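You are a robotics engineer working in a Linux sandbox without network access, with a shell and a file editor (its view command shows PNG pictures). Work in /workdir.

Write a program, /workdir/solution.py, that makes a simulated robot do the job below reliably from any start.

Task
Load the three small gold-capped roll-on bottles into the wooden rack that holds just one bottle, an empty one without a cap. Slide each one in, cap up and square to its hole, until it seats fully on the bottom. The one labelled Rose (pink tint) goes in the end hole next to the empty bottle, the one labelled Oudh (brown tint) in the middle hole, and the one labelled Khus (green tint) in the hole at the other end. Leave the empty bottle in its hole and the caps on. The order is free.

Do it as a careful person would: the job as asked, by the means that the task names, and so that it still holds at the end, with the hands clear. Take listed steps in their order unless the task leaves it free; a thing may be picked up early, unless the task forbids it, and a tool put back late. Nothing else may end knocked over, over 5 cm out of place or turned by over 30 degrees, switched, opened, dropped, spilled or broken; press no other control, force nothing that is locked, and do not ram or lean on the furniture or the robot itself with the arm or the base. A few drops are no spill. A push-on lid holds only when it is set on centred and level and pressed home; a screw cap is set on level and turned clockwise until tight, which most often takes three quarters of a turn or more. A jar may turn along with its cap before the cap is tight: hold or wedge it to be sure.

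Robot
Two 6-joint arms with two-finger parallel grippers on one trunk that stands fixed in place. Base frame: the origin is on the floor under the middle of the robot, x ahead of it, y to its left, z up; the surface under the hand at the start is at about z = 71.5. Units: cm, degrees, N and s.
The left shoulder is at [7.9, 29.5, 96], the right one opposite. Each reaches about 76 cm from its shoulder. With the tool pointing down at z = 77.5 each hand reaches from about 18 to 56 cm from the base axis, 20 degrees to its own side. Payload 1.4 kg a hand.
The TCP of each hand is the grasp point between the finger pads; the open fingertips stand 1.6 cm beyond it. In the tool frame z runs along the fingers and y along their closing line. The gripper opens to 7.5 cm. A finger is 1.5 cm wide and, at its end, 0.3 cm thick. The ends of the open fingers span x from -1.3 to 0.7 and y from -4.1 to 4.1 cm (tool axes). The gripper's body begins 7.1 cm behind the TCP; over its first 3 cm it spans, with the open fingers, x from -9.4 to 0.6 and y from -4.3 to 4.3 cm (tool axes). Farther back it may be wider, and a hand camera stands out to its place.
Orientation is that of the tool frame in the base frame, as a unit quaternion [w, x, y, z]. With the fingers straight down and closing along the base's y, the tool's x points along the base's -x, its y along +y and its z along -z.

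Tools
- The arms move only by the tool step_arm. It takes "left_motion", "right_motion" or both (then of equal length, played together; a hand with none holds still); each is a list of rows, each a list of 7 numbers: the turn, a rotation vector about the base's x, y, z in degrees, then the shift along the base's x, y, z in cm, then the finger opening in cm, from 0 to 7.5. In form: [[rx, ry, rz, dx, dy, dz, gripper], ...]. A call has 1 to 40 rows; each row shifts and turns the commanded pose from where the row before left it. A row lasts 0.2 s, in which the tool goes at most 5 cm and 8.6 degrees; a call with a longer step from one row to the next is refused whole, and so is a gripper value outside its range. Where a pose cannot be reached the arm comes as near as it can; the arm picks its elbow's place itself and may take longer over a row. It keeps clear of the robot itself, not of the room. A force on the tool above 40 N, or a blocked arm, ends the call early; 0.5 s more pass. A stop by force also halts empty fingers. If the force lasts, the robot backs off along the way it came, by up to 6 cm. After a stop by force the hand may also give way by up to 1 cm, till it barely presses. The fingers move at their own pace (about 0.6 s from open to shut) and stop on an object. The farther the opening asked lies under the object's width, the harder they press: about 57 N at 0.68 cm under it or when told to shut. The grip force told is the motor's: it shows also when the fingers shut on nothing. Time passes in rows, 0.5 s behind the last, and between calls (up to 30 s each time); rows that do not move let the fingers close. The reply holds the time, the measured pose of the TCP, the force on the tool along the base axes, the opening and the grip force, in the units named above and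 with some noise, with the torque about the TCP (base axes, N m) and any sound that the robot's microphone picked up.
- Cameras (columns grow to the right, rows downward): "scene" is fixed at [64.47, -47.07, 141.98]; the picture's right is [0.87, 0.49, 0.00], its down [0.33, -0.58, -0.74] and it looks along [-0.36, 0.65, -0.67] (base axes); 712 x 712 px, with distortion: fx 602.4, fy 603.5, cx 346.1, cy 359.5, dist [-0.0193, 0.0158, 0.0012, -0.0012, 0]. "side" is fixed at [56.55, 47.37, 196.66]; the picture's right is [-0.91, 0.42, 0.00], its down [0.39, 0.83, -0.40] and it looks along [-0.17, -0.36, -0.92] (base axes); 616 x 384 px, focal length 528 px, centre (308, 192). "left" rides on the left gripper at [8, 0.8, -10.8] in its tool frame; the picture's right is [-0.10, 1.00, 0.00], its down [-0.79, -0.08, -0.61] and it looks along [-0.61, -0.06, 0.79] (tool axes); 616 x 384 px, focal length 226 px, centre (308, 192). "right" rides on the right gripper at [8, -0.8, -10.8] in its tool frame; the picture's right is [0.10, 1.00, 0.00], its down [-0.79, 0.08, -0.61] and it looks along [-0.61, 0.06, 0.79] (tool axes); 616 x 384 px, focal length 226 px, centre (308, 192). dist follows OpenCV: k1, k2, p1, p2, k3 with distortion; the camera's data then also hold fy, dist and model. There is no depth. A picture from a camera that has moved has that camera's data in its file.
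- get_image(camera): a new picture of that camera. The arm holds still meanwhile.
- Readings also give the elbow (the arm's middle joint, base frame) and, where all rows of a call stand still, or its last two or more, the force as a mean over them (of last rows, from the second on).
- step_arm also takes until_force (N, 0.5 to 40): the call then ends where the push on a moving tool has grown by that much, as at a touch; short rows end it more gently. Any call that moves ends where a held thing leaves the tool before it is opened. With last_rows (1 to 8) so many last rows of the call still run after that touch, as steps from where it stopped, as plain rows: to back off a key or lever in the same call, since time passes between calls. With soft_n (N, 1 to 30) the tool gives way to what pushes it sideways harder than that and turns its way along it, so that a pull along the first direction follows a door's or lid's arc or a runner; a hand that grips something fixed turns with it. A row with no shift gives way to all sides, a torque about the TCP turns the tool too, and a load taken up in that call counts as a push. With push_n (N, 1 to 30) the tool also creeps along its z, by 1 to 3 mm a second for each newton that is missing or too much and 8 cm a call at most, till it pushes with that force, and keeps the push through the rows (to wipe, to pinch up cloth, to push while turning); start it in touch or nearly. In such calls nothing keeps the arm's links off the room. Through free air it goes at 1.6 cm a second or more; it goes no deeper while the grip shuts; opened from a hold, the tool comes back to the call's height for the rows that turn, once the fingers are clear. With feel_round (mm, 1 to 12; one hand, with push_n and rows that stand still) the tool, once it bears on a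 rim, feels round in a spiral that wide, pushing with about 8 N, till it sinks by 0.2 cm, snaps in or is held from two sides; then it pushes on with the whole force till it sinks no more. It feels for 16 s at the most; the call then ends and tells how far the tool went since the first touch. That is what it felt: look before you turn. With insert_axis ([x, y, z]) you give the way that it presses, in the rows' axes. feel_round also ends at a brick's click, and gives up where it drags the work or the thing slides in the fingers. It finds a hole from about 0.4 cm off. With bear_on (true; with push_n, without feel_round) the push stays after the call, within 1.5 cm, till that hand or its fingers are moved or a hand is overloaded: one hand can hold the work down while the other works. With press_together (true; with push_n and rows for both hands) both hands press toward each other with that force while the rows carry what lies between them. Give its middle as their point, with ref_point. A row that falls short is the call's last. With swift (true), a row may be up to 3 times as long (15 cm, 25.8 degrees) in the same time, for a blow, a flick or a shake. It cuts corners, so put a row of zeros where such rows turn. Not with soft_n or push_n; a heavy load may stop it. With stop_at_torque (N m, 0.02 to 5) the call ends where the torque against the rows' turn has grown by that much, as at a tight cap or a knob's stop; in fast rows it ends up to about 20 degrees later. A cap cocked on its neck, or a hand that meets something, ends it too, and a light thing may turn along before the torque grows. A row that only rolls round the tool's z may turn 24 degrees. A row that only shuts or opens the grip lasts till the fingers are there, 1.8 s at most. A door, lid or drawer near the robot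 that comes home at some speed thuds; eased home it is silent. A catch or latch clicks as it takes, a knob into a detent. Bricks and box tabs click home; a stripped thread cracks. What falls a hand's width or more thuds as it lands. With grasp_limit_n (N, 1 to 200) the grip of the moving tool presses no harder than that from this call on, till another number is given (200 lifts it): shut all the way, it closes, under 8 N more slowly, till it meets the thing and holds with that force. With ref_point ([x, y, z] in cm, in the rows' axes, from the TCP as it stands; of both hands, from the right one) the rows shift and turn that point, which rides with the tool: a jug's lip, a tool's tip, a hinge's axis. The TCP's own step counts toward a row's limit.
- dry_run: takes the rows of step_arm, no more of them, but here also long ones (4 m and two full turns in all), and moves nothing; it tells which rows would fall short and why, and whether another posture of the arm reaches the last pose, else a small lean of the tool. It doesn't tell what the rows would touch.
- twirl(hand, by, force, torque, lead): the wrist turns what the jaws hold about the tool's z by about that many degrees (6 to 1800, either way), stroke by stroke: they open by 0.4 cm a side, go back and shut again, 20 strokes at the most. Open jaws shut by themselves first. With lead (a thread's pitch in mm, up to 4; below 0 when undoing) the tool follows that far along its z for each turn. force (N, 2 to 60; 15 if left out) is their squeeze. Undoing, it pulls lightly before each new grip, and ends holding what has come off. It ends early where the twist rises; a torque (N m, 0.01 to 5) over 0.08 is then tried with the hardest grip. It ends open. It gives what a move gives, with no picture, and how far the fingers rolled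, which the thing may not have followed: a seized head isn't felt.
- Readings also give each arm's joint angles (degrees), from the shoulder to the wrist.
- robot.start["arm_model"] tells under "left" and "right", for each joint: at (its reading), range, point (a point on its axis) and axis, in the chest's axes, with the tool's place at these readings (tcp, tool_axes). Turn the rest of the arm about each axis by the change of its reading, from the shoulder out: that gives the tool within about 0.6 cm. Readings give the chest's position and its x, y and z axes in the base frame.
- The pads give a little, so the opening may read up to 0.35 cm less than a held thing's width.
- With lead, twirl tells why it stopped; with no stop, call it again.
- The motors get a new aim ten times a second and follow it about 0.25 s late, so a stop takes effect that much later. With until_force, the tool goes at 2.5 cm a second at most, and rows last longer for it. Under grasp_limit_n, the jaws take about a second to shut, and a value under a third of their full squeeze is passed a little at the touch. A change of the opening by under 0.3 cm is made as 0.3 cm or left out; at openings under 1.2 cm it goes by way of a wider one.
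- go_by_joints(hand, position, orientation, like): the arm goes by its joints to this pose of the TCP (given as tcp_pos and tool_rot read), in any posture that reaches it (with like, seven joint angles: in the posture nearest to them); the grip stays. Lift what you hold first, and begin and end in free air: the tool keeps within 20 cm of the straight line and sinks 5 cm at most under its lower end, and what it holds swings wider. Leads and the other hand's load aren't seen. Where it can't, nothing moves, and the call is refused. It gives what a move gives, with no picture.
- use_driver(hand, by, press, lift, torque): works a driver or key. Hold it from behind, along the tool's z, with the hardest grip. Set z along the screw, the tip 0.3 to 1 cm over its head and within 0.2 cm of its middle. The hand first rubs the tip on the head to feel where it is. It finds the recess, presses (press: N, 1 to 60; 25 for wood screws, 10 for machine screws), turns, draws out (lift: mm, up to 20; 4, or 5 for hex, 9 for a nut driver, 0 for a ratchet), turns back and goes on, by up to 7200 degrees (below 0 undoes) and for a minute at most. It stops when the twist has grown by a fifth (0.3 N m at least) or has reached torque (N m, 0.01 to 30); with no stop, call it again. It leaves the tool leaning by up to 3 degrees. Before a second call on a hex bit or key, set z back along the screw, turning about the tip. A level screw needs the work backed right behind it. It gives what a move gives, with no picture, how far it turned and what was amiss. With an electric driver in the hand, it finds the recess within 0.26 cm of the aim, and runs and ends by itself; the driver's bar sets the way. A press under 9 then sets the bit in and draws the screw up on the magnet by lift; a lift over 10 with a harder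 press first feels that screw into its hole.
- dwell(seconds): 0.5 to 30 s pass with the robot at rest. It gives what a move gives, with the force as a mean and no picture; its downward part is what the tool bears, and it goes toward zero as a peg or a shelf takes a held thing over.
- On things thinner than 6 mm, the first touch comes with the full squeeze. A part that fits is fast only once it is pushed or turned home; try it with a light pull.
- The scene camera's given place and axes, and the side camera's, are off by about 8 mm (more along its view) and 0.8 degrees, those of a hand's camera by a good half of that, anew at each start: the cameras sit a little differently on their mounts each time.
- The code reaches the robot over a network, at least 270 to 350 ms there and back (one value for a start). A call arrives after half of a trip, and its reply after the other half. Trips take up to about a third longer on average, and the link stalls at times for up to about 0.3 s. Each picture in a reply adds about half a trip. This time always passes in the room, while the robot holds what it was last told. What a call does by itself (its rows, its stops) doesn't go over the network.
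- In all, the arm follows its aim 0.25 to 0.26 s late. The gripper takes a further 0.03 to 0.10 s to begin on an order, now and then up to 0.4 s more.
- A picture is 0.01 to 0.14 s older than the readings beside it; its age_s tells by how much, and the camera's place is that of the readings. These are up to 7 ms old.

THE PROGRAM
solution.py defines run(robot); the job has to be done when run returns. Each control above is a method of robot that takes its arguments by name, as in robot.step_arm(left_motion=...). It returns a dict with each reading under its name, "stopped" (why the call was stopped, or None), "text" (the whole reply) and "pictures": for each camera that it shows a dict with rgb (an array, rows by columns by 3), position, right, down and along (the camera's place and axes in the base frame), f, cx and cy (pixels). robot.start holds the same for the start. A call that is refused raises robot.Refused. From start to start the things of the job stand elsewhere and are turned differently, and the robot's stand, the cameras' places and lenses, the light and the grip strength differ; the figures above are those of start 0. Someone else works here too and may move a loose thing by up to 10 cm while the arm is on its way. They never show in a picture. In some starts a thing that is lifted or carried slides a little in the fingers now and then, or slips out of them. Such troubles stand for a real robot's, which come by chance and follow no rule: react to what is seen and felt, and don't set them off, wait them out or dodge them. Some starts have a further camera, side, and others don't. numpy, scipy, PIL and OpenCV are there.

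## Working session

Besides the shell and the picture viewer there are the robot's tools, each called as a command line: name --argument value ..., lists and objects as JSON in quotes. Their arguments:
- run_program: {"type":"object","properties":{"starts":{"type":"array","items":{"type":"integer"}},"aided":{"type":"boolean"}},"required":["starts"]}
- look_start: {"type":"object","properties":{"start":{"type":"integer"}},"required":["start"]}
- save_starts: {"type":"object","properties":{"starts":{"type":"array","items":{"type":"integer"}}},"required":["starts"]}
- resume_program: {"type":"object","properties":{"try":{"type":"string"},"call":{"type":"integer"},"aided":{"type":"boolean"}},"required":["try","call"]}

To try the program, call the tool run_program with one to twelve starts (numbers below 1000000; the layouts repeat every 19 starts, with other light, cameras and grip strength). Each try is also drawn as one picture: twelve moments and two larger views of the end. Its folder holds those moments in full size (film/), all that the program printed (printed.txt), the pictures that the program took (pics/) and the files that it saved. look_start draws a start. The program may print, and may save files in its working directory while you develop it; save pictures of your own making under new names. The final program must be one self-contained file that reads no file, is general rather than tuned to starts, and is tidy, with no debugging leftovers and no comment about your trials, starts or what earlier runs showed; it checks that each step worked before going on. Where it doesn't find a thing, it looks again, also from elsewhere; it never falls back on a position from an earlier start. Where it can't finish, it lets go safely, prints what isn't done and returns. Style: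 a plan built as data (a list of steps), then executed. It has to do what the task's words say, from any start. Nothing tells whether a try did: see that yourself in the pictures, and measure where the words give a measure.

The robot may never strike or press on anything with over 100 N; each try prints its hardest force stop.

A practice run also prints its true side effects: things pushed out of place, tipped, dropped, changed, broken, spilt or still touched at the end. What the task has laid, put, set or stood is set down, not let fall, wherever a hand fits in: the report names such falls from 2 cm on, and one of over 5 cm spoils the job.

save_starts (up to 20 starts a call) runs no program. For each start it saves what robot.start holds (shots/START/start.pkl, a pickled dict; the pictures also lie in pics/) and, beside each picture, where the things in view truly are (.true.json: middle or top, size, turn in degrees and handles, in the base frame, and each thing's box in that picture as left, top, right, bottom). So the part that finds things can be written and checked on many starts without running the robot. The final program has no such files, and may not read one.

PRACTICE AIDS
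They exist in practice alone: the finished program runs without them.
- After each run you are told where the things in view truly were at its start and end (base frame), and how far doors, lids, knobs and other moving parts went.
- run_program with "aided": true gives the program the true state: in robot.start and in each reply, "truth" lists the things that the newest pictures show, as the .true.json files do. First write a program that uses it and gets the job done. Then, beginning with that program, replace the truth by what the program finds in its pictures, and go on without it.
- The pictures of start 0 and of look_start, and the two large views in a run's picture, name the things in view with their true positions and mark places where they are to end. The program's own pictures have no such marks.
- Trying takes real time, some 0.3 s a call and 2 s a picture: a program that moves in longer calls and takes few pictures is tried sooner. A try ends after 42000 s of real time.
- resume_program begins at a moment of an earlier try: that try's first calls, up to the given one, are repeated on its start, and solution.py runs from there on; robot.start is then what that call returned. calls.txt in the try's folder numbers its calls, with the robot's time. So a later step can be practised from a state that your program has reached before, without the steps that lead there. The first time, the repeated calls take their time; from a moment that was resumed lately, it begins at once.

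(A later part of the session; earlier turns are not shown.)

View /workdir/runs/022_start210/film.png

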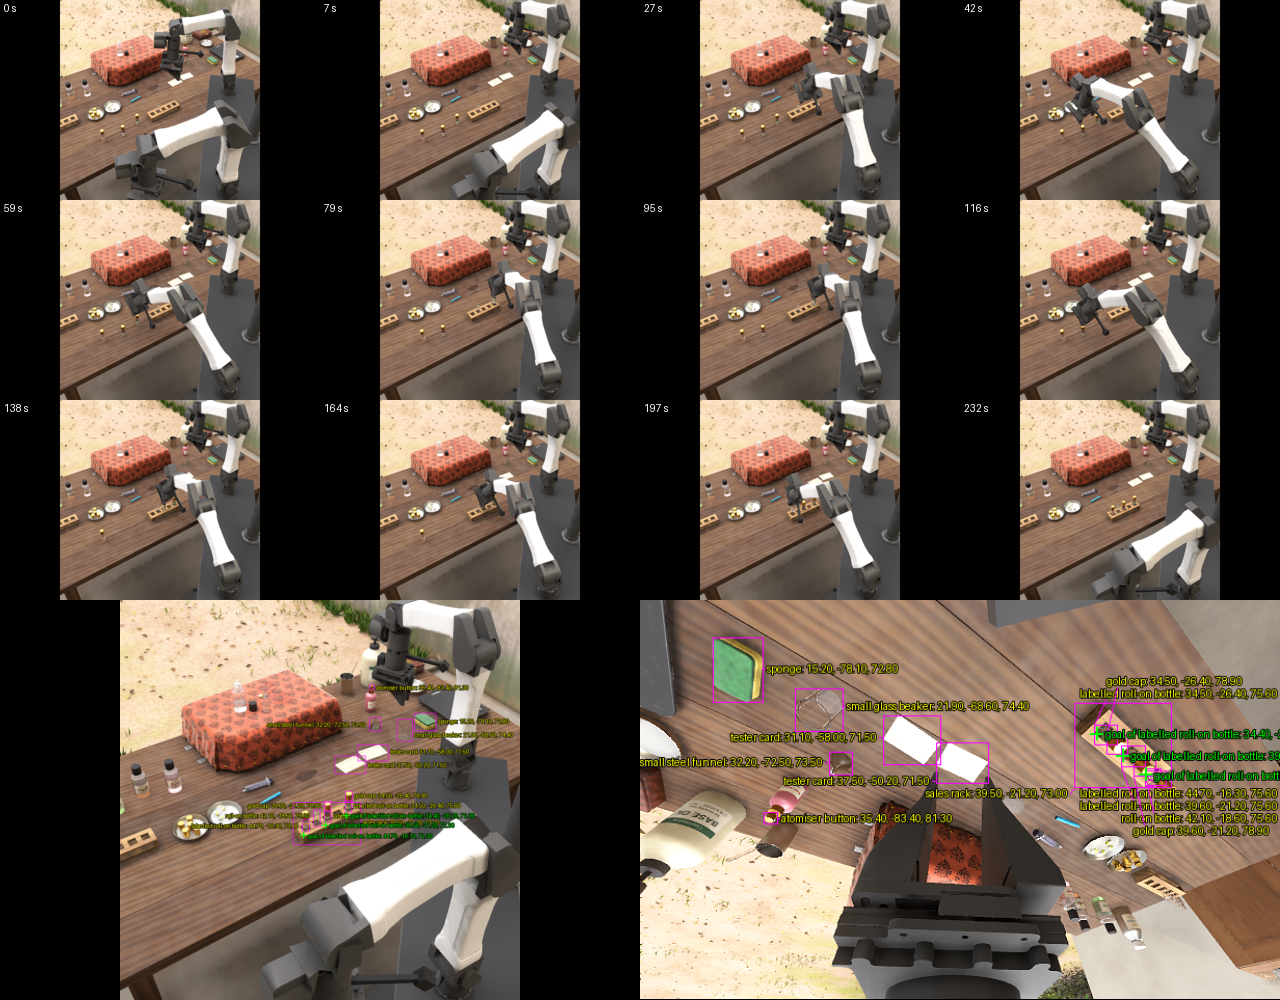

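run_program --starts '[1007,5321,17777,40404,65537,123456,250001,314159,500009,718281,866025,999983]'

```text
start 1007: the program ran to its end; ended at 270 s after 196 calls; force stops 0; side effects: none; picture: runs/023_start1007/film.png
truly, at the start (base frame, cm): labelled roll-on bottle middle [62.2, 22.6, 74.8], turned -135.0 degrees; first sales rack hole top [41.2, 1.6, 72.3], turned -135.0 degrees; labelled roll-on bottle middle [53.0, 17.7, 74.8], turned -135.0 degrees; third sales rack hole top [36.1, -3.5, 72.3], turned -135.0 degrees; labelled roll-on bottle middle [48.1, 8.5, 74.8], turned -135.0 degrees; fifth sales rack hole top [31.0, -8.6, 72.3], turned -135.0 degrees; roll-on bottle middle [38.6, -1.0, 75.6], turned -135.0 degrees; sales rack middle [36.1, -3.5, 73.0], turned -135.0 degrees; gold cap middle [53.0, 17.7, 78.1], turned -135.0 degrees; gold cap middle [48.1, 8.5, 78.1], turned -135.0 degrees; gold cap middle [62.2, 22.6, 78.1], turned -135.0 degrees; tester card middle [33.9, -32.5, 71.5], turned -131.0 degrees; felt pen middle [54.8, -10.8, 71.9], turned -37.0 degrees; tester card middle [27.6, -40.3, 71.5], turned -140.0 degrees; syringe plunger middle [59.2, -16.2, 72.4], slid to -0.0 (shut 0.0, open 5.8)
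truly, at the end (base frame, cm): labelled roll-on bottle middle [41.5, 1.3, 75.6], turned -135.0 degrees; first sales rack hole top [41.3, 1.4, 72.3], turned -135.0 degrees; labelled roll-on bottle middle [36.4, -3.9, 75.6], turned -135.0 degrees; third sales rack hole top [36.3, -3.7, 72.3], turned -135.0 degrees; labelled roll-on bottle middle [31.3, -9.0, 75.6], turned -135.0 degrees; fifth sales rack hole top [31.2, -8.9, 72.3], turned -135.0 degrees; roll-on bottle middle [38.8, -1.2, 75.6], turned -135.0 degrees; small glass beaker middle [18.4, -50.9, 74.4], turned -135.0 degrees; atomiser button middle [31.8, -65.8, 81.3], slid to -0.0 (shut 0.0, open 0.6); small steel funnel middle [28.6, -54.8, 73.5], turned -135.0 degrees; tester card middle [27.6, -40.3, 71.5], turned -140.0 degrees; rose water atomiser middle [31.8, -65.8, 75.8], turned -135.0 degrees; sponge middle [11.7, -60.4, 72.8]; tester card middle [33.9, -32.5, 71.5], turned -131.0 degrees; oil pump middle [32.6, -84.2, 90.4], slid to -0.0 (shut 0.0, open 1.3); glass stirring rod middle [41.4, -77.4, 77.5], turned -135.0 degrees
truly, parts that move: syringe plunger slides from 0 (shut) to 58 (open) mm: -0 at the start, -0 to -0 on the way, -0 at the end; atomiser button slides from 0 (shut) to 6 (open) mm: -0 at the start, -0 to -0 on the way, -0 at the end; oil pump slides from 0 (shut) to 13 (open) mm: -0 at the start, -0 to -0 on the way, -0 at the end
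All three bottles are seated.

start 5321: the program ran to its end; ended at 216 s after 138 calls; force stops 0; side effects: none; picture: runs/023_start5321/film.png
truly, at the start (base frame, cm): labelled roll-on bottle middle [65.8, 4.9, 74.8], turned -135.0 degrees; first sales rack hole top [44.7, -16.1, 72.3], turned -135.0 degrees; labelled roll-on bottle middle [56.6, 0.0, 74.8], turned -135.0 degrees; third sales rack hole top [39.6, -21.2, 72.3], turned -135.0 degrees; labelled roll-on bottle middle [51.6, -9.2, 74.8], turned -135.0 degrees; fifth sales rack hole top [34.5, -26.3, 72.3], turned -135.0 degrees; roll-on bottle middle [42.1, -18.7, 75.6], turned -135.0 degrees; sales rack middle [39.6, -21.2, 73.0], turned -135.0 degrees; tester card middle [37.5, -50.2, 71.5], turned -131.0 degrees; felt pen middle [58.4, -28.5, 71.9], turned -37.0 degrees; gold cap middle [56.6, 0.0, 78.1], turned -135.0 degrees; gold cap middle [51.6, -9.2, 78.1], turned -135.0 degrees; syringe plunger middle [62.7, -33.9, 72.4], slid to -0.0 (shut 0.0, open 5.8); syringe middle [64.2, -32.8, 72.4], turned -141.0 degrees; tester card middle [31.1, -58.0, 71.5], turned -140.0 degrees; roll-on bottle middle [66.3, -55.9, 87.8], turned -115.0 degrees
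truly, at the end (base frame, cm): labelled roll-on bottle middle [44.7, -16.3, 75.6], turned -147.0 degrees; first sales rack hole top [44.7, -16.1, 72.3], turned -134.0 degrees; labelled roll-on bottle middle [39.8, -21.4, 75.6], turned -141.0 degrees; third sales rack hole top [39.6, -21.3, 72.3], turned -134.0 degrees; labelled roll-on bottle middle [34.6, -26.7, 75.6], turned -134.0 degrees; fifth sales rack hole top [34.6, -26.4, 72.3], turned -134.0 degrees; roll-on bottle middle [42.1, -18.7, 75.6], turned -134.0 degrees; tester card middle [31.1, -58.0, 71.5], turned -140.0 degrees; gold cap middle [34.6, -26.7, 78.9], turned -134.0 degrees; tester card middle [37.5, -50.2, 71.5], turned -131.0 degrees; small glass beaker middle [21.9, -68.6, 74.4], turned -135.0 degrees; gold cap middle [39.8, -21.4, 78.9], turned -141.0 degrees; small steel funnel middle [32.2, -72.5, 73.5], turned -135.0 degrees; sponge middle [15.2, -78.1, 72.8]; sales rack middle [39.6, -21.3, 73.0], turned -134.0 degrees; atomiser button middle [35.4, -83.4, 81.3], slid to -0.0 (shut 0.0, open 0.6)
truly, parts that move: syringe plunger slides from 0 (shut) to 58 (open) mm: -0 at the start, -0 to -0 on the way, -0 at the end; atomiser button slides from 0 (shut) to 6 (open) mm: -0 at the start, -0 to -0 on the way, -0 at the end
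All three bottles are seated.

start 17777: the program ran to its end; ended at 233 s after 190 calls; force stops 0; side effects: none; picture: runs/023_start17777/film.png
truly, at the start (base frame, cm): labelled roll-on bottle middle [55.2, 8.5, 74.8], turned -135.0 degrees; first sales rack hole top [34.1, -12.6, 72.3], turned -135.0 degrees; labelled roll-on bottle middle [46.0, 3.5, 74.8], turned -135.0 degrees; third sales rack hole top [29.0, -17.7, 72.3], turned -135.0 degrees; labelled roll-on bottle middle [41.0, -5.7, 74.8], turned -135.0 degrees; fifth sales rack hole top [23.9, -22.8, 72.3], turned -135.0 degrees; roll-on bottle middle [31.5, -15.1, 75.6], turned -135.0 degrees; sales rack middle [29.0, -17.7, 73.0], turned -135.0 degrees; gold cap middle [41.0, -5.7, 78.1], turned -135.0 degrees; felt pen middle [47.7, -25.0, 71.9], turned -37.0 degrees; gold cap middle [46.0, 3.5, 78.1], turned -135.0 degrees; syringe plunger middle [52.1, -30.4, 72.4], slid to -0.0 (shut 0.0, open 5.8); syringe middle [53.5, -29.3, 72.4], turned -141.0 degrees; roller plug middle [57.0, -14.5, 72.5], turned 62.0 degrees; steel plug dish middle [58.7, -15.6, 72.3], turned -135.0 degrees; tester card middle [26.9, -46.7, 71.5], turned -131.0 degrees
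truly, at the end (base frame, cm): labelled roll-on bottle middle [34.4, -13.1, 75.6], turned -148.0 degrees; first sales rack hole top [34.4, -12.9, 72.3], turned -135.0 degrees; labelled roll-on bottle middle [29.3, -18.2, 75.6], turned -142.0 degrees; third sales rack hole top [29.2, -18.0, 72.3], turned -135.0 degrees; labelled roll-on bottle middle [24.1, -23.3, 75.6], turned -145.0 degrees; fifth sales rack hole top [24.1, -23.0, 72.3], turned -135.0 degrees; roll-on bottle middle [31.8, -15.4, 75.6], turned -135.0 degrees; tester card middle [26.9, -46.7, 71.5], turned -131.0 degrees; tester card middle [20.5, -54.4, 71.5], turned -140.0 degrees; gold cap middle [24.1, -23.3, 78.9], turned -145.0 degrees; small glass beaker middle [11.3, -65.1, 74.4], turned -135.0 degrees; small steel funnel middle [21.6, -68.9, 73.5], turned -135.0 degrees; roll-on bottle middle [55.7, -52.4, 87.8], turned -115.0 degrees; gold cap middle [29.3, -18.2, 78.9], turned -142.0 degrees; atomiser button middle [24.7, -79.9, 81.3], slid to -0.0 (shut 0.0, open 0.6); sales rack middle [29.2, -18.0, 73.0], turned -135.0 degrees
truly, parts that move: syringe plunger slides from 0 (shut) to 58 (open) mm: -0 at the start, -0 to -0 on the way, -0 at the end; atomiser button slides from 0 (shut) to 6 (open) mm: -0 at the start, -0 to -0 on the way, -0 at the end
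All three bottles are seated.

start 40404: the program ran to its end; ended at 237 s after 219 calls; force stops 0; side effects: none; picture: runs/023_start40404/film.png
truly, at the start (base frame, cm): labelled roll-on bottle middle [55.2, 15.6, 74.8], turned -135.0 degrees; first sales rack hole top [34.1, -5.5, 72.3], turned -135.0 degrees; labelled roll-on bottle middle [46.0, 10.6, 74.8], turned -135.0 degrees; third sales rack hole top [29.0, -10.6, 72.3], turned -135.0 degrees; labelled roll-on bottle middle [41.0, 1.4, 74.8], turned -135.0 degrees; fifth sales rack hole top [23.9, -15.7, 72.3], turned -135.0 degrees; roll-on bottle middle [31.5, -8.1, 75.6], turned -135.0 degrees; gold cap middle [46.0, 10.6, 78.1], turned -135.0 degrees; gold cap middle [41.0, 1.4, 78.1], turned -135.0 degrees; gold cap middle [55.2, 15.6, 78.1], turned -135.0 degrees; sales rack middle [29.0, -10.6, 73.0], turned -135.0 degrees; felt pen middle [47.8, -17.9, 71.9], turned -37.0 degrees; roller plug middle [57.0, -7.4, 72.5], turned 62.0 degrees; gold cap middle [63.8, 0.1, 73.0], turned -135.0 degrees; roller plug middle [59.2, -6.5, 72.5], turned -5.0 degrees; syringe plunger middle [52.1, -23.3, 72.4], slid to -0.0 (shut 0.0, open 5.8)
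truly, at the end (base frame, cm): labelled roll-on bottle middle [34.3, -5.8, 75.6], turned -132.0 degrees; first sales rack hole top [34.2, -5.7, 72.3], turned -134.0 degrees; labelled roll-on bottle middle [29.2, -11.0, 75.6], turned -136.0 degrees; third sales rack hole top [29.2, -10.9, 72.3], turned -134.0 degrees; labelled roll-on bottle middle [24.2, -16.3, 75.6], turned -135.0 degrees; fifth sales rack hole top [24.2, -16.0, 72.3], turned -134.0 degrees; roll-on bottle middle [31.7, -8.3, 75.6], turned -134.0 degrees; tester card middle [20.5, -47.4, 71.5], turned -140.0 degrees; tester card middle [26.9, -39.6, 71.5], turned -131.0 degrees; small glass beaker middle [11.3, -58.0, 74.4], turned -135.0 degrees; small steel funnel middle [21.6, -61.9, 73.5], turned -135.0 degrees; atomiser button middle [24.8, -72.8, 81.3], slid to -0.0 (shut 0.0, open 0.6); roll-on bottle middle [55.7, -45.3, 87.8], turned -115.0 degrees; rose water atomiser middle [24.8, -72.8, 75.8], turned -135.0 degrees; gold cap middle [24.2, -16.3, 78.9], turned -135.0 degrees; black screw cap middle [60.0, -45.0, 85.8], turned -135.0 degrees
truly, parts that move: syringe plunger slides from 0 (shut) to 58 (open) mm: -0 at the start, -0 to -0 on the way, -0 at the end; atomiser button slides from 0 (shut) to 6 (open) mm: -0 at the start, -0 to -0 on the way, -0 at the end
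All three bottles are seated.

start 65537: the program ran to its end; ended at 241 s after 171 calls; force stops 0; side effects: none; picture: runs/023_start65537/film.png
truly, at the start (base frame, cm): labelled roll-on bottle middle [65.8, 19.1, 74.8], turned -135.0 degrees; first sales rack hole top [44.7, -2.0, 72.3], turned -135.0 degrees; labelled roll-on bottle middle [56.6, 14.1, 74.8], turned -135.0 degrees; third sales rack hole top [39.6, -7.1, 72.3], turned -135.0 degrees; labelled roll-on bottle middle [51.6, 4.9, 74.8], turned -135.0 degrees; fifth sales rack hole top [34.5, -12.2, 72.3], turned -135.0 degrees; roll-on bottle middle [42.1, -4.5, 75.6], turned -135.0 degrees; sales rack middle [39.6, -7.1, 73.0], turned -135.0 degrees; gold cap middle [51.6, 4.9, 78.1], turned -135.0 degrees; tester card middle [37.5, -36.1, 71.5], turned -131.0 degrees; felt pen middle [58.4, -14.3, 71.9], turned -37.0 degrees; gold cap middle [56.6, 14.1, 78.1], turned -135.0 degrees; syringe plunger middle [62.7, -19.8, 72.4], slid to -0.0 (shut 0.0, open 5.8); syringe middle [64.2, -18.6, 72.4], turned -141.0 degrees; tester card middle [31.1, -43.8, 71.5], turned -140.0 degrees; gold cap middle [65.8, 19.1, 78.1], turned -135.0 degrees
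truly, at the end (base frame, cm): labelled roll-on bottle middle [44.9, -2.2, 75.6], turned -127.0 degrees; first sales rack hole top [44.8, -2.1, 72.3], turned -135.0 degrees; labelled roll-on bottle middle [39.8, -7.3, 75.6], turned -137.0 degrees; third sales rack hole top [39.7, -7.2, 72.3], turned -135.0 degrees; labelled roll-on bottle middle [34.8, -12.4, 75.6], turned -133.0 degrees; fifth sales rack hole top [34.6, -12.3, 72.3], turned -135.0 degrees; roll-on bottle middle [42.2, -4.6, 75.6], turned -135.0 degrees; small glass beaker middle [21.9, -54.4, 74.4], turned -135.0 degrees; tester card middle [31.1, -43.8, 71.5], turned -140.0 degrees; small steel funnel middle [32.2, -58.3, 73.5], turned -135.0 degrees; atomiser button middle [35.4, -69.3, 81.3], slid to -0.0 (shut 0.0, open 0.6); sponge middle [15.2, -64.0, 72.8]; tester card middle [37.5, -36.1, 71.5], turned -131.0 degrees; rose water atomiser middle [35.4, -69.3, 75.8], turned -135.0 degrees; gold cap middle [34.8, -12.4, 78.9], turned -133.0 degrees; oil pump middle [36.1, -87.8, 90.4], slid to -0.0 (shut 0.0, open 1.3)
truly, parts that move: syringe plunger slides from 0 (shut) to 58 (open) mm: -0 at the start, -0 to -0 on the way, -0 at the end; atomiser button slides from 0 (shut) to 6 (open) mm: -0 at the start, -0 to -0 on the way, -0 at the end; oil pump slides from 0 (shut) to 13 (open) mm: -0 at the start, -0 to -0 on the way, -0 at the end
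All three bottles are seated.

start 123456: the program ran to its end; ended at 224 s after 171 calls; force stops 0; side effects: none; picture: runs/023_start123456/film.png
truly, at the start (base frame, cm): labelled roll-on bottle middle [62.2, 15.6, 74.8], turned -135.0 degrees; first sales rack hole top [41.2, -5.5, 72.3], turned -135.0 degrees; labelled roll-on bottle middle [53.0, 10.6, 74.8], turned -135.0 degrees; third sales rack hole top [36.1, -10.6, 72.3], turned -135.0 degrees; labelled roll-on bottle middle [48.1, 1.4, 74.8], turned -135.0 degrees; fifth sales rack hole top [31.0, -15.7, 72.3], turned -135.0 degrees; roll-on bottle middle [38.6, -8.1, 75.6], turned -135.0 degrees; sales rack middle [36.1, -10.6, 73.0], turned -135.0 degrees; gold cap middle [48.1, 1.4, 78.1], turned -135.0 degrees; felt pen middle [54.8, -17.9, 71.9], turned -37.0 degrees; tester card middle [33.9, -39.6, 71.5], turned -131.0 degrees; syringe plunger middle [59.2, -23.3, 72.4], slid to -0.0 (shut 0.0, open 5.8); syringe middle [60.6, -22.2, 72.4], turned -141.0 degrees; gold cap middle [53.0, 10.6, 78.1], turned -135.0 degrees; roller plug middle [64.0, -7.4, 72.5], turned 62.0 degrees; steel plug dish middle [65.8, -8.5, 72.3], turned -135.0 degrees
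truly, at the end (base frame, cm): labelled roll-on bottle middle [41.6, -5.8, 75.6], turned -134.0 degrees; first sales rack hole top [41.4, -5.8, 72.3], turned -135.0 degrees; labelled roll-on bottle middle [36.5, -10.9, 75.6], turned -134.0 degrees; third sales rack hole top [36.3, -10.8, 72.3], turned -135.0 degrees; labelled roll-on bottle middle [31.2, -16.1, 75.6], turned -143.0 degrees; fifth sales rack hole top [31.2, -15.9, 72.3], turned -135.0 degrees; roll-on bottle middle [38.9, -8.3, 75.6], turned -135.0 degrees; small glass beaker middle [18.4, -58.0, 74.4], turned -135.0 degrees; tester card middle [27.6, -47.4, 71.5], turned -140.0 degrees; small steel funnel middle [28.6, -61.9, 73.5], turned -135.0 degrees; tester card middle [33.9, -39.6, 71.5], turned -131.0 degrees; atomiser button middle [31.8, -72.8, 81.3], slid to -0.0 (shut 0.0, open 0.6); sponge middle [11.7, -67.5, 72.8]; rose water atomiser middle [31.8, -72.8, 75.8], turned -135.0 degrees; gold cap middle [31.2, -16.1, 78.9], turned -143.0 degrees; roll-on bottle middle [62.7, -45.3, 87.8], turned -115.0 degrees
truly, parts that move: syringe plunger slides from 0 (shut) to 58 (open) mm: -0 at the start, -0 to -0 on the way, -0 at the end; atomiser button slides from 0 (shut) to 6 (open) mm: -0 at the start, -0 to -0 on the way, -0 at the end
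All three bottles are seated.

start 250001: the program ran to its end; ended at 214 s after 135 calls; force stops 0; side effects: none; picture: runs/023_start250001/film.png
truly, at the start (base frame, cm): labelled roll-on bottle middle [72.8, 19.1, 74.8], turned -135.0 degrees; first sales rack hole top [51.8, -2.0, 72.3], turned -135.0 degrees; labelled roll-on bottle middle [63.6, 14.2, 74.8], turned -135.0 degrees; third sales rack hole top [46.7, -7.1, 72.3], turned -135.0 degrees; labelled roll-on bottle middle [58.7, 5.0, 74.8], turned -135.0 degrees; fifth sales rack hole top [41.6, -12.2, 72.3], turned -135.0 degrees; roll-on bottle middle [49.2, -4.5, 75.6], turned -135.0 degrees; sales rack middle [46.7, -7.1, 73.0], turned -135.0 degrees; gold cap middle [58.7, 5.0, 78.1], turned -135.0 degrees; tester card middle [44.6, -36.1, 71.5], turned -131.0 degrees; felt pen middle [65.4, -14.3, 71.9], turned -37.0 degrees; gold cap middle [63.6, 14.2, 78.1], turned -135.0 degrees; tester card middle [38.2, -43.8, 71.5], turned -140.0 degrees; syringe plunger middle [69.8, -19.8, 72.4], slid to -0.0 (shut 0.0, open 5.8)
truly, at the end (base frame, cm): labelled roll-on bottle middle [52.0, -2.2, 75.6], turned -130.0 degrees; first sales rack hole top [51.9, -2.1, 72.3], turned -136.0 degrees; labelled roll-on bottle middle [46.8, -7.1, 75.6], turned -142.0 degrees; third sales rack hole top [46.7, -7.1, 72.3], turned -136.0 degrees; labelled roll-on bottle middle [41.6, -12.4, 75.6], turned -140.0 degrees; fifth sales rack hole top [41.6, -12.2, 72.3], turned -136.0 degrees; roll-on bottle middle [49.5, -4.5, 75.6], turned -142.0 degrees; small glass beaker middle [29.0, -54.4, 74.4], turned -135.0 degrees; sponge middle [22.3, -64.0, 72.8]; tester card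 middle [38.2, -43.8, 71.5], turned -140.0 degrees; small steel funnel middle [39.3, -58.3, 73.5], turned -135.0 degrees; atomiser button middle [42.4, -69.3, 81.3], slid to -0.0 (shut 0.0, open 0.6); tester card middle [44.6, -36.1, 71.5], turned -131.0 degrees; rose water atomiser middle [42.4, -69.3, 75.8], turned -135.0 degrees; kitchen scale middle [12.7, -77.1, 72.4], turned -135.0 degrees; gold cap middle [41.6, -12.4, 78.9], turned -140.0 degrees
truly, parts that move: syringe plunger slides from 0 (shut) to 58 (open) mm: -0 at the start, -0 to -0 on the way, -0 at the end; atomiser button slides from 0 (shut) to 6 (open) mm: -0 at the start, -0 to -0 on the way, -0 at the end
All three bottles are seated.

start 314159: the program ran to its end; ended at 229 s after 174 calls; force stops 0; side effects: none; picture: runs/023_start314159/film.png
truly, at the start (base frame, cm): labelled roll-on bottle middle [62.2, 15.6, 74.8], turned -135.0 degrees; first sales rack hole top [41.2, -5.5, 72.3], turned -135.0 degrees; labelled roll-on bottle middle [53.0, 10.6, 74.8], turned -135.0 degrees; third sales rack hole top [36.1, -10.6, 72.3], turned -135.0 degrees; labelled roll-on bottle middle [48.1, 1.4, 74.8], turned -135.0 degrees; fifth sales rack hole top [31.0, -15.7, 72.3], turned -135.0 degrees; roll-on bottle middle [38.6, -8.1, 75.6], turned -135.0 degrees; sales rack middle [36.1, -10.6, 73.0], turned -135.0 degrees; gold cap middle [48.1, 1.4, 78.1], turned -135.0 degrees; felt pen middle [54.8, -17.9, 71.9], turned -37.0 degrees; syringe plunger middle [59.2, -23.3, 72.4], slid to -0.0 (shut 0.0, open 5.8); syringe middle [60.6, -22.2, 72.4], turned -141.0 degrees; tester card middle [33.9, -39.6, 71.5], turned -131.0 degrees; gold cap middle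 [53.0, 10.6, 78.1], turned -135.0 degrees; roller plug middle [64.0, -7.4, 72.5], turned 62.0 degrees; steel plug dish middle [65.8, -8.5, 72.3], turned -135.0 degrees
truly, at the end (base frame, cm): labelled roll-on bottle middle [41.4, -5.7, 75.6], turned -135.0 degrees; first sales rack hole top [41.2, -5.6, 72.3], turned -135.0 degrees; labelled roll-on bottle middle [36.3, -10.8, 75.6], turned -130.0 degrees; third sales rack hole top [36.2, -10.7, 72.3], turned -135.0 degrees; labelled roll-on bottle middle [31.2, -16.0, 75.6], turned -142.0 degrees; fifth sales rack hole top [31.1, -15.9, 72.3], turned -135.0 degrees; roll-on bottle middle [38.7, -8.2, 75.6], turned -135.0 degrees; small glass beaker middle [18.4, -58.0, 74.4], turned -135.0 degrees; tester card middle [27.6, -47.4, 71.5], turned -140.0 degrees; small steel funnel middle [28.6, -61.9, 73.5], turned -135.0 degrees; tester card middle [33.9, -39.6, 71.5], turned -131.0 degrees; atomiser button middle [31.8, -72.8, 81.3], slid to -0.0 (shut 0.0, open 0.6); sponge middle [11.7, -67.5, 72.8]; rose water atomiser middle [31.8, -72.8, 75.8], turned -135.0 degrees; gold cap middle [31.2, -16.0, 78.9], turned -142.0 degrees; roll-on bottle middle [62.7, -45.3, 87.8], turned -115.0 degrees
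truly, parts that move: syringe plunger slides from 0 (shut) to 58 (open) mm: -0 at the start, -0 to -0 on the way, -0 at the end; atomiser button slides from 0 (shut) to 6 (open) mm: -0 at the start, -0 to -0 on the way, -0 at the end
All three bottles are seated.

start 500009: the program ran to its end; ended at 205 s after 157 calls; force stops 0; side effects: none; picture: runs/023_start500009/film.png
truly, at the start (base frame, cm): labelled roll-on bottle middle [62.2, 15.6, 74.8], turned -135.0 degrees; first sales rack hole top [41.2, -5.5, 72.3], turned -135.0 degrees; labelled roll-on bottle middle [53.0, 10.6, 74.8], turned -135.0 degrees; third sales rack hole top [36.1, -10.6, 72.3], turned -135.0 degrees; labelled roll-on bottle middle [48.1, 1.4, 74.8], turned -135.0 degrees; fifth sales rack hole top [31.0, -15.7, 72.3], turned -135.0 degrees; roll-on bottle middle [38.6, -8.1, 75.6], turned -135.0 degrees; sales rack middle [36.1, -10.6, 73.0], turned -135.0 degrees; gold cap middle [48.1, 1.4, 78.1], turned -135.0 degrees; felt pen middle [54.8, -17.9, 71.9], turned -37.0 degrees; gold cap middle [53.0, 10.6, 78.1], turned -135.0 degrees; syringe plunger middle [59.2, -23.3, 72.4], slid to -0.0 (shut 0.0, open 5.8); syringe middle [60.6, -22.2, 72.4], turned -141.0 degrees; tester card middle [33.9, -39.6, 71.5], turned -131.0 degrees; roller plug middle [64.0, -7.4, 72.5], turned 62.0 degrees; steel plug dish middle [65.8, -8.5, 72.3], turned -135.0 degrees
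truly, at the end (base frame, cm): labelled roll-on bottle middle [41.5, -5.8, 75.6], turned -133.0 degrees; first sales rack hole top [41.3, -5.7, 72.3], turned -135.0 degrees; labelled roll-on bottle middle [36.4, -11.0, 75.6], turned -135.0 degrees; third sales rack hole top [36.3, -10.8, 72.3], turned -135.0 degrees; labelled roll-on bottle middle [31.3, -16.1, 75.6], turned -143.0 degrees; fifth sales rack hole top [31.2, -16.0, 72.3], turned -135.0 degrees; roll-on bottle middle [38.8, -8.3, 75.6], turned -134.0 degrees; small glass beaker middle [18.4, -58.0, 74.4], turned -135.0 degrees; tester card middle [27.6, -47.4, 71.5], turned -140.0 degrees; tester card middle [33.9, -39.6, 71.5], turned -131.0 degrees; small steel funnel middle [28.6, -61.9, 73.5], turned -135.0 degrees; atomiser button middle [31.8, -72.8, 81.3], slid to -0.0 (shut 0.0, open 0.6); sponge middle [11.7, -67.5, 72.8]; rose water atomiser middle [31.8, -72.8, 75.8], turned -135.0 degrees; gold cap middle [31.3, -16.1, 78.9], turned -143.0 degrees; roll-on bottle middle [62.7, -45.3, 87.8], turned -115.0 degrees
truly, parts that move: syringe plunger slides from 0 (shut) to 58 (open) mm: -0 at the start, -0 to -0 on the way, -0 at the end; atomiser button slides from 0 (shut) to 6 (open) mm: -0 at the start, -0 to -0 on the way, -0 at the end
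All three bottles are seated.

start 718281: the program ran to its end; ended at 216 s after 157 calls; force stops 0; side effects: none; picture: runs/023_start718281/film.png
truly, at the start (base frame, cm): labelled roll-on bottle middle [62.2, 15.6, 74.8], turned -135.0 degrees; first sales rack hole top [41.2, -5.5, 72.3], turned -135.0 degrees; labelled roll-on bottle middle [53.0, 10.6, 74.8], turned -135.0 degrees; third sales rack hole top [36.1, -10.6, 72.3], turned -135.0 degrees; labelled roll-on bottle middle [48.1, 1.4, 74.8], turned -135.0 degrees; fifth sales rack hole top [31.0, -15.7, 72.3], turned -135.0 degrees; roll-on bottle middle [38.6, -8.1, 75.6], turned -135.0 degrees; sales rack middle [36.1, -10.6, 73.0], turned -135.0 degrees; gold cap middle [53.0, 10.6, 78.1], turned -135.0 degrees; gold cap middle [48.1, 1.4, 78.1], turned -135.0 degrees; felt pen middle [54.8, -17.9, 71.9], turned -37.0 degrees; gold cap middle [62.2, 15.6, 78.1], turned -135.0 degrees; tester card middle [33.9, -39.6, 71.5], turned -131.0 degrees; syringe plunger middle [59.2, -23.3, 72.4], slid to -0.0 (shut 0.0, open 5.8); syringe middle [60.6, -22.2, 72.4], turned -141.0 degrees; roller plug middle [64.0, -7.4, 72.5], turned 62.0 degrees
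truly, at the end (base frame, cm): labelled roll-on bottle middle [41.4, -5.7, 75.6], turned -134.0 degrees; first sales rack hole top [41.2, -5.6, 72.3], turned -135.0 degrees; labelled roll-on bottle middle [36.2, -10.8, 75.6], turned -135.0 degrees; third sales rack hole top [36.1, -10.7, 72.3], turned -135.0 degrees; labelled roll-on bottle middle [31.1, -15.9, 75.6], turned -142.0 degrees; fifth sales rack hole top [31.0, -15.7, 72.3], turned -135.0 degrees; roll-on bottle middle [38.7, -8.1, 75.6], turned -135.0 degrees; small glass beaker middle [18.4, -58.0, 74.4], turned -135.0 degrees; tester card middle [27.6, -47.4, 71.5], turned -140.0 degrees; tester card middle [33.9, -39.6, 71.5], turned -131.0 degrees; small steel funnel middle [28.6, -61.9, 73.5], turned -135.0 degrees; atomiser button middle [31.8, -72.8, 81.3], slid to -0.0 (shut 0.0, open 0.6); sponge middle [11.7, -67.5, 72.8]; rose water atomiser middle [31.8, -72.8, 75.8], turned -135.0 degrees; gold cap middle [31.1, -15.9, 78.9], turned -142.0 degrees; roll-on bottle middle [62.7, -45.3, 87.8], turned -115.0 degrees
truly, parts that move: syringe plunger slides from 0 (shut) to 58 (open) mm: -0 at the start, -0 to -0 on the way, -0 at the end; atomiser button slides from 0 (shut) to 6 (open) mm: -0 at the start, -0 to -0 on the way, -0 at the end
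All three bottles are seated.

start 866025: the program ran to its end; ended at 219 s after 159 calls; force stops 0; side effects: none; picture: runs/023_start866025/film.png
truly, at the start (base frame, cm): labelled roll-on bottle middle [62.2, 15.6, 74.8], turned -135.0 degrees; first sales rack hole top [41.2, -5.5, 72.3], turned -135.0 degrees; labelled roll-on bottle middle [53.0, 10.6, 74.8], turned -135.0 degrees; third sales rack hole top [36.1, -10.6, 72.3], turned -135.0 degrees; labelled roll-on bottle middle [48.1, 1.4, 74.8], turned -135.0 degrees; fifth sales rack hole top [31.0, -15.7, 72.3], turned -135.0 degrees; roll-on bottle middle [38.6, -8.1, 75.6], turned -135.0 degrees; sales rack middle [36.1, -10.6, 73.0], turned -135.0 degrees; gold cap middle [48.1, 1.4, 78.1], turned -135.0 degrees; gold cap middle [53.0, 10.6, 78.1], turned -135.0 degrees; felt pen middle [54.8, -17.9, 71.9], turned -37.0 degrees; tester card middle [33.9, -39.6, 71.5], turned -131.0 degrees
truly, at the end (base frame, cm): labelled roll-on bottle middle [41.4, -5.8, 75.6], turned -136.0 degrees; first sales rack hole top [41.3, -5.7, 72.3], turned -135.0 degrees; labelled roll-on bottle middle [36.3, -10.9, 75.6], turned -133.0 degrees; third sales rack hole top [36.2, -10.8, 72.3], turned -135.0 degrees; labelled roll-on bottle middle [31.2, -16.0, 75.6], turned -142.0 degrees; fifth sales rack hole top [31.1, -15.9, 72.3], turned -135.0 degrees; roll-on bottle middle [38.7, -8.2, 75.6], turned -135.0 degrees; small glass beaker middle [18.4, -58.0, 74.4], turned -135.0 degrees; tester card middle [27.6, -47.4, 71.5], turned -140.0 degrees; tester card middle [33.9, -39.6, 71.5], turned -131.0 degrees; small steel funnel middle [28.6, -61.9, 73.5], turned -135.0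 degrees; atomiser button middle [31.8, -72.8, 81.3], slid to -0.0 (shut 0.0, open 0.6); sponge middle [11.7, -67.5, 72.8]; rose water atomiser middle [31.8, -72.8, 75.8], turned -135.0 degrees; gold cap middle [31.2, -16.0, 78.9], turned -142.0 degrees; roll-on bottle middle [62.7, -45.3, 87.8], turned -115.0 degrees
truly, parts that move: syringe plunger slides from 0 (shut) to 58 (open) mm: -0 at the start, -0 to -0 on the way, -0 at the end; atomiser button slides from 0 (shut) to 6 (open) mm: -0 at the start, -0 to -0 on the way, -0 at the end
All three bottles are seated.

start 999983: the program ran to its end; ended at 210 s after 156 calls; force stops 0; side effects: none; picture: runs/023_start999983/film.png
truly, at the start (base frame, cm): labelled roll-on bottle middle [62.2, 15.6, 74.8], turned -135.0 degrees; first sales rack hole top [41.2, -5.5, 72.3], turned -135.0 degrees; labelled roll-on bottle middle [53.0, 10.6, 74.8], turned -135.0 degrees; third sales rack hole top [36.1, -10.6, 72.3], turned -135.0 degrees; labelled roll-on bottle middle [48.1, 1.4, 74.8], turned -135.0 degrees; fifth sales rack hole top [31.0, -15.7, 72.3], turned -135.0 degrees; roll-on bottle middle [38.6, -8.1, 75.6], turned -135.0 degrees; gold cap middle [53.0, 10.6, 78.1], turned -135.0 degrees; gold cap middle [48.1, 1.4, 78.1], turned -135.0 degrees; sales rack middle [36.1, -10.6, 73.0], turned -135.0 degrees; gold cap middle [62.2, 15.6, 78.1], turned -135.0 degrees; felt pen middle [54.8, -17.9, 71.9], turned -37.0 degrees; tester card middle [33.9, -39.6, 71.5], turned -131.0 degrees; syringe plunger middle [59.2, -23.3, 72.4], slid to -0.0 (shut 0.0, open 5.8); syringe middle [60.6, -22.2, 72.4], turned -141.0 degrees; tester card middle [27.6, -47.4, 71.5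], turned -140.0 degrees
truly, at the end (base frame, cm): labelled roll-on bottle middle [41.5, -5.7, 75.6], turned -133.0 degrees; first sales rack hole top [41.3, -5.6, 72.3], turned -134.0 degrees; labelled roll-on bottle middle [36.4, -10.8, 75.6], turned -132.0 degrees; third sales rack hole top [36.2, -10.8, 72.3], turned -134.0 degrees; labelled roll-on bottle middle [31.2, -16.1, 75.6], turned -143.0 degrees; fifth sales rack hole top [31.2, -15.9, 72.3], turned -134.0 degrees; roll-on bottle middle [38.7, -8.2, 75.6], turned -134.0 degrees; small glass beaker middle [18.4, -58.0, 74.4], turned -135.0 degrees; tester card middle [27.6, -47.4, 71.5], turned -140.0 degrees; small steel funnel middle [28.6, -61.9, 73.5], turned -135.0 degrees; tester card middle [33.9, -39.6, 71.5], turned -131.0 degrees; atomiser button middle [31.8, -72.8, 81.3], slid to -0.0 (shut 0.0, open 0.6); sponge middle [11.7, -67.5, 72.8]; rose water atomiser middle [31.8, -72.8, 75.8], turned -135.0 degrees; gold cap middle [31.2, -16.1, 78.9], turned -143.0 degrees; roll-on bottle middle [62.7, -45.3, 87.8], turned -115.0 degrees
truly, parts that move: syringe plunger slides from 0 (shut) to 58 (open) mm: -0 at the start, -0 to -0 on the way, -0 at the end; atomiser button slides from 0 (shut) to 6 (open) mm: -0 at the start, -0 to -0 on the way, -0 at the end
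All three bottles are seated.
```

```bash
cd /workdir && md5sum solution.py runs/022_*/solution.py runs/023_*/solution.py | cut -d' ' -f1 | sort | uniq -c; grep -nE "open\(|pickle|imwrite|truth\"|note\(|import os" solution.py; cat runs/022_*/printed.txt runs/023_*/printed.txt | sort | uniq -c; tail -48 solution.py
```

```text
     25 9c89b98134de202897a5b860e3a57af5
     24 All three bottles are seated.
Step = namedtuple("Step", "aim actions tries needed", defaults=[lambda: True])


def survey_plan(job):
    return [Step("clear the view", [job.park_both], 2),
            Step("find the rack", [job.find_rack], 2),
            Step("find the bottles", [job.find_bottles], 2)]


def loading_plan(job):
    """Load the bottles, the nearest to the rack first, and go round once more for any that is left."""
    def distance(name):
        return norm(job.loose[name][:3, 3] - job.sight.rack()[:3, 3]) if name in job.loose else np.inf

    plan = []
    for name in sorted(TINTS, key=distance):
        plan += [Step(f"load {name}", [partial(action, name) for action in (job.pick, job.insert, job.release)], 4,
                      lambda name=name: name not in job.loaded),
                 Step(f"put {name} back", [job.put_back], 2, lambda: job.holding)]
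    return 2 * (plan + [Step("check the rack", [job.check_rack], 1, lambda: not job.checked)])


def attempt(job, aim, actions):
    try:
        for action in actions:
            action()
    except (Trouble, job.robot.Refused) as trouble:
        print(f"{aim}: {trouble}")
        return False
    return True


def carry_out(job, step):
    for _ in range(step.tries):
        if not step.needed() or attempt(job, step.aim, step.actions):
            return True
        attempt(job, "back off", [job.recover])
    return False


def run(robot):
    job = Job(robot)
    if all(carry_out(job, step) for step in survey_plan(job)):
        for step in loading_plan(job):
            carry_out(job, step)
    carry_out(job, Step("clear the hands", [partial(job.use, None)], 2))
    undone = [name for name in TINTS if name not in job.loaded]
    print("Not loaded: " + ", ".join(undone) if undone else "All three bottles are seated.")
```

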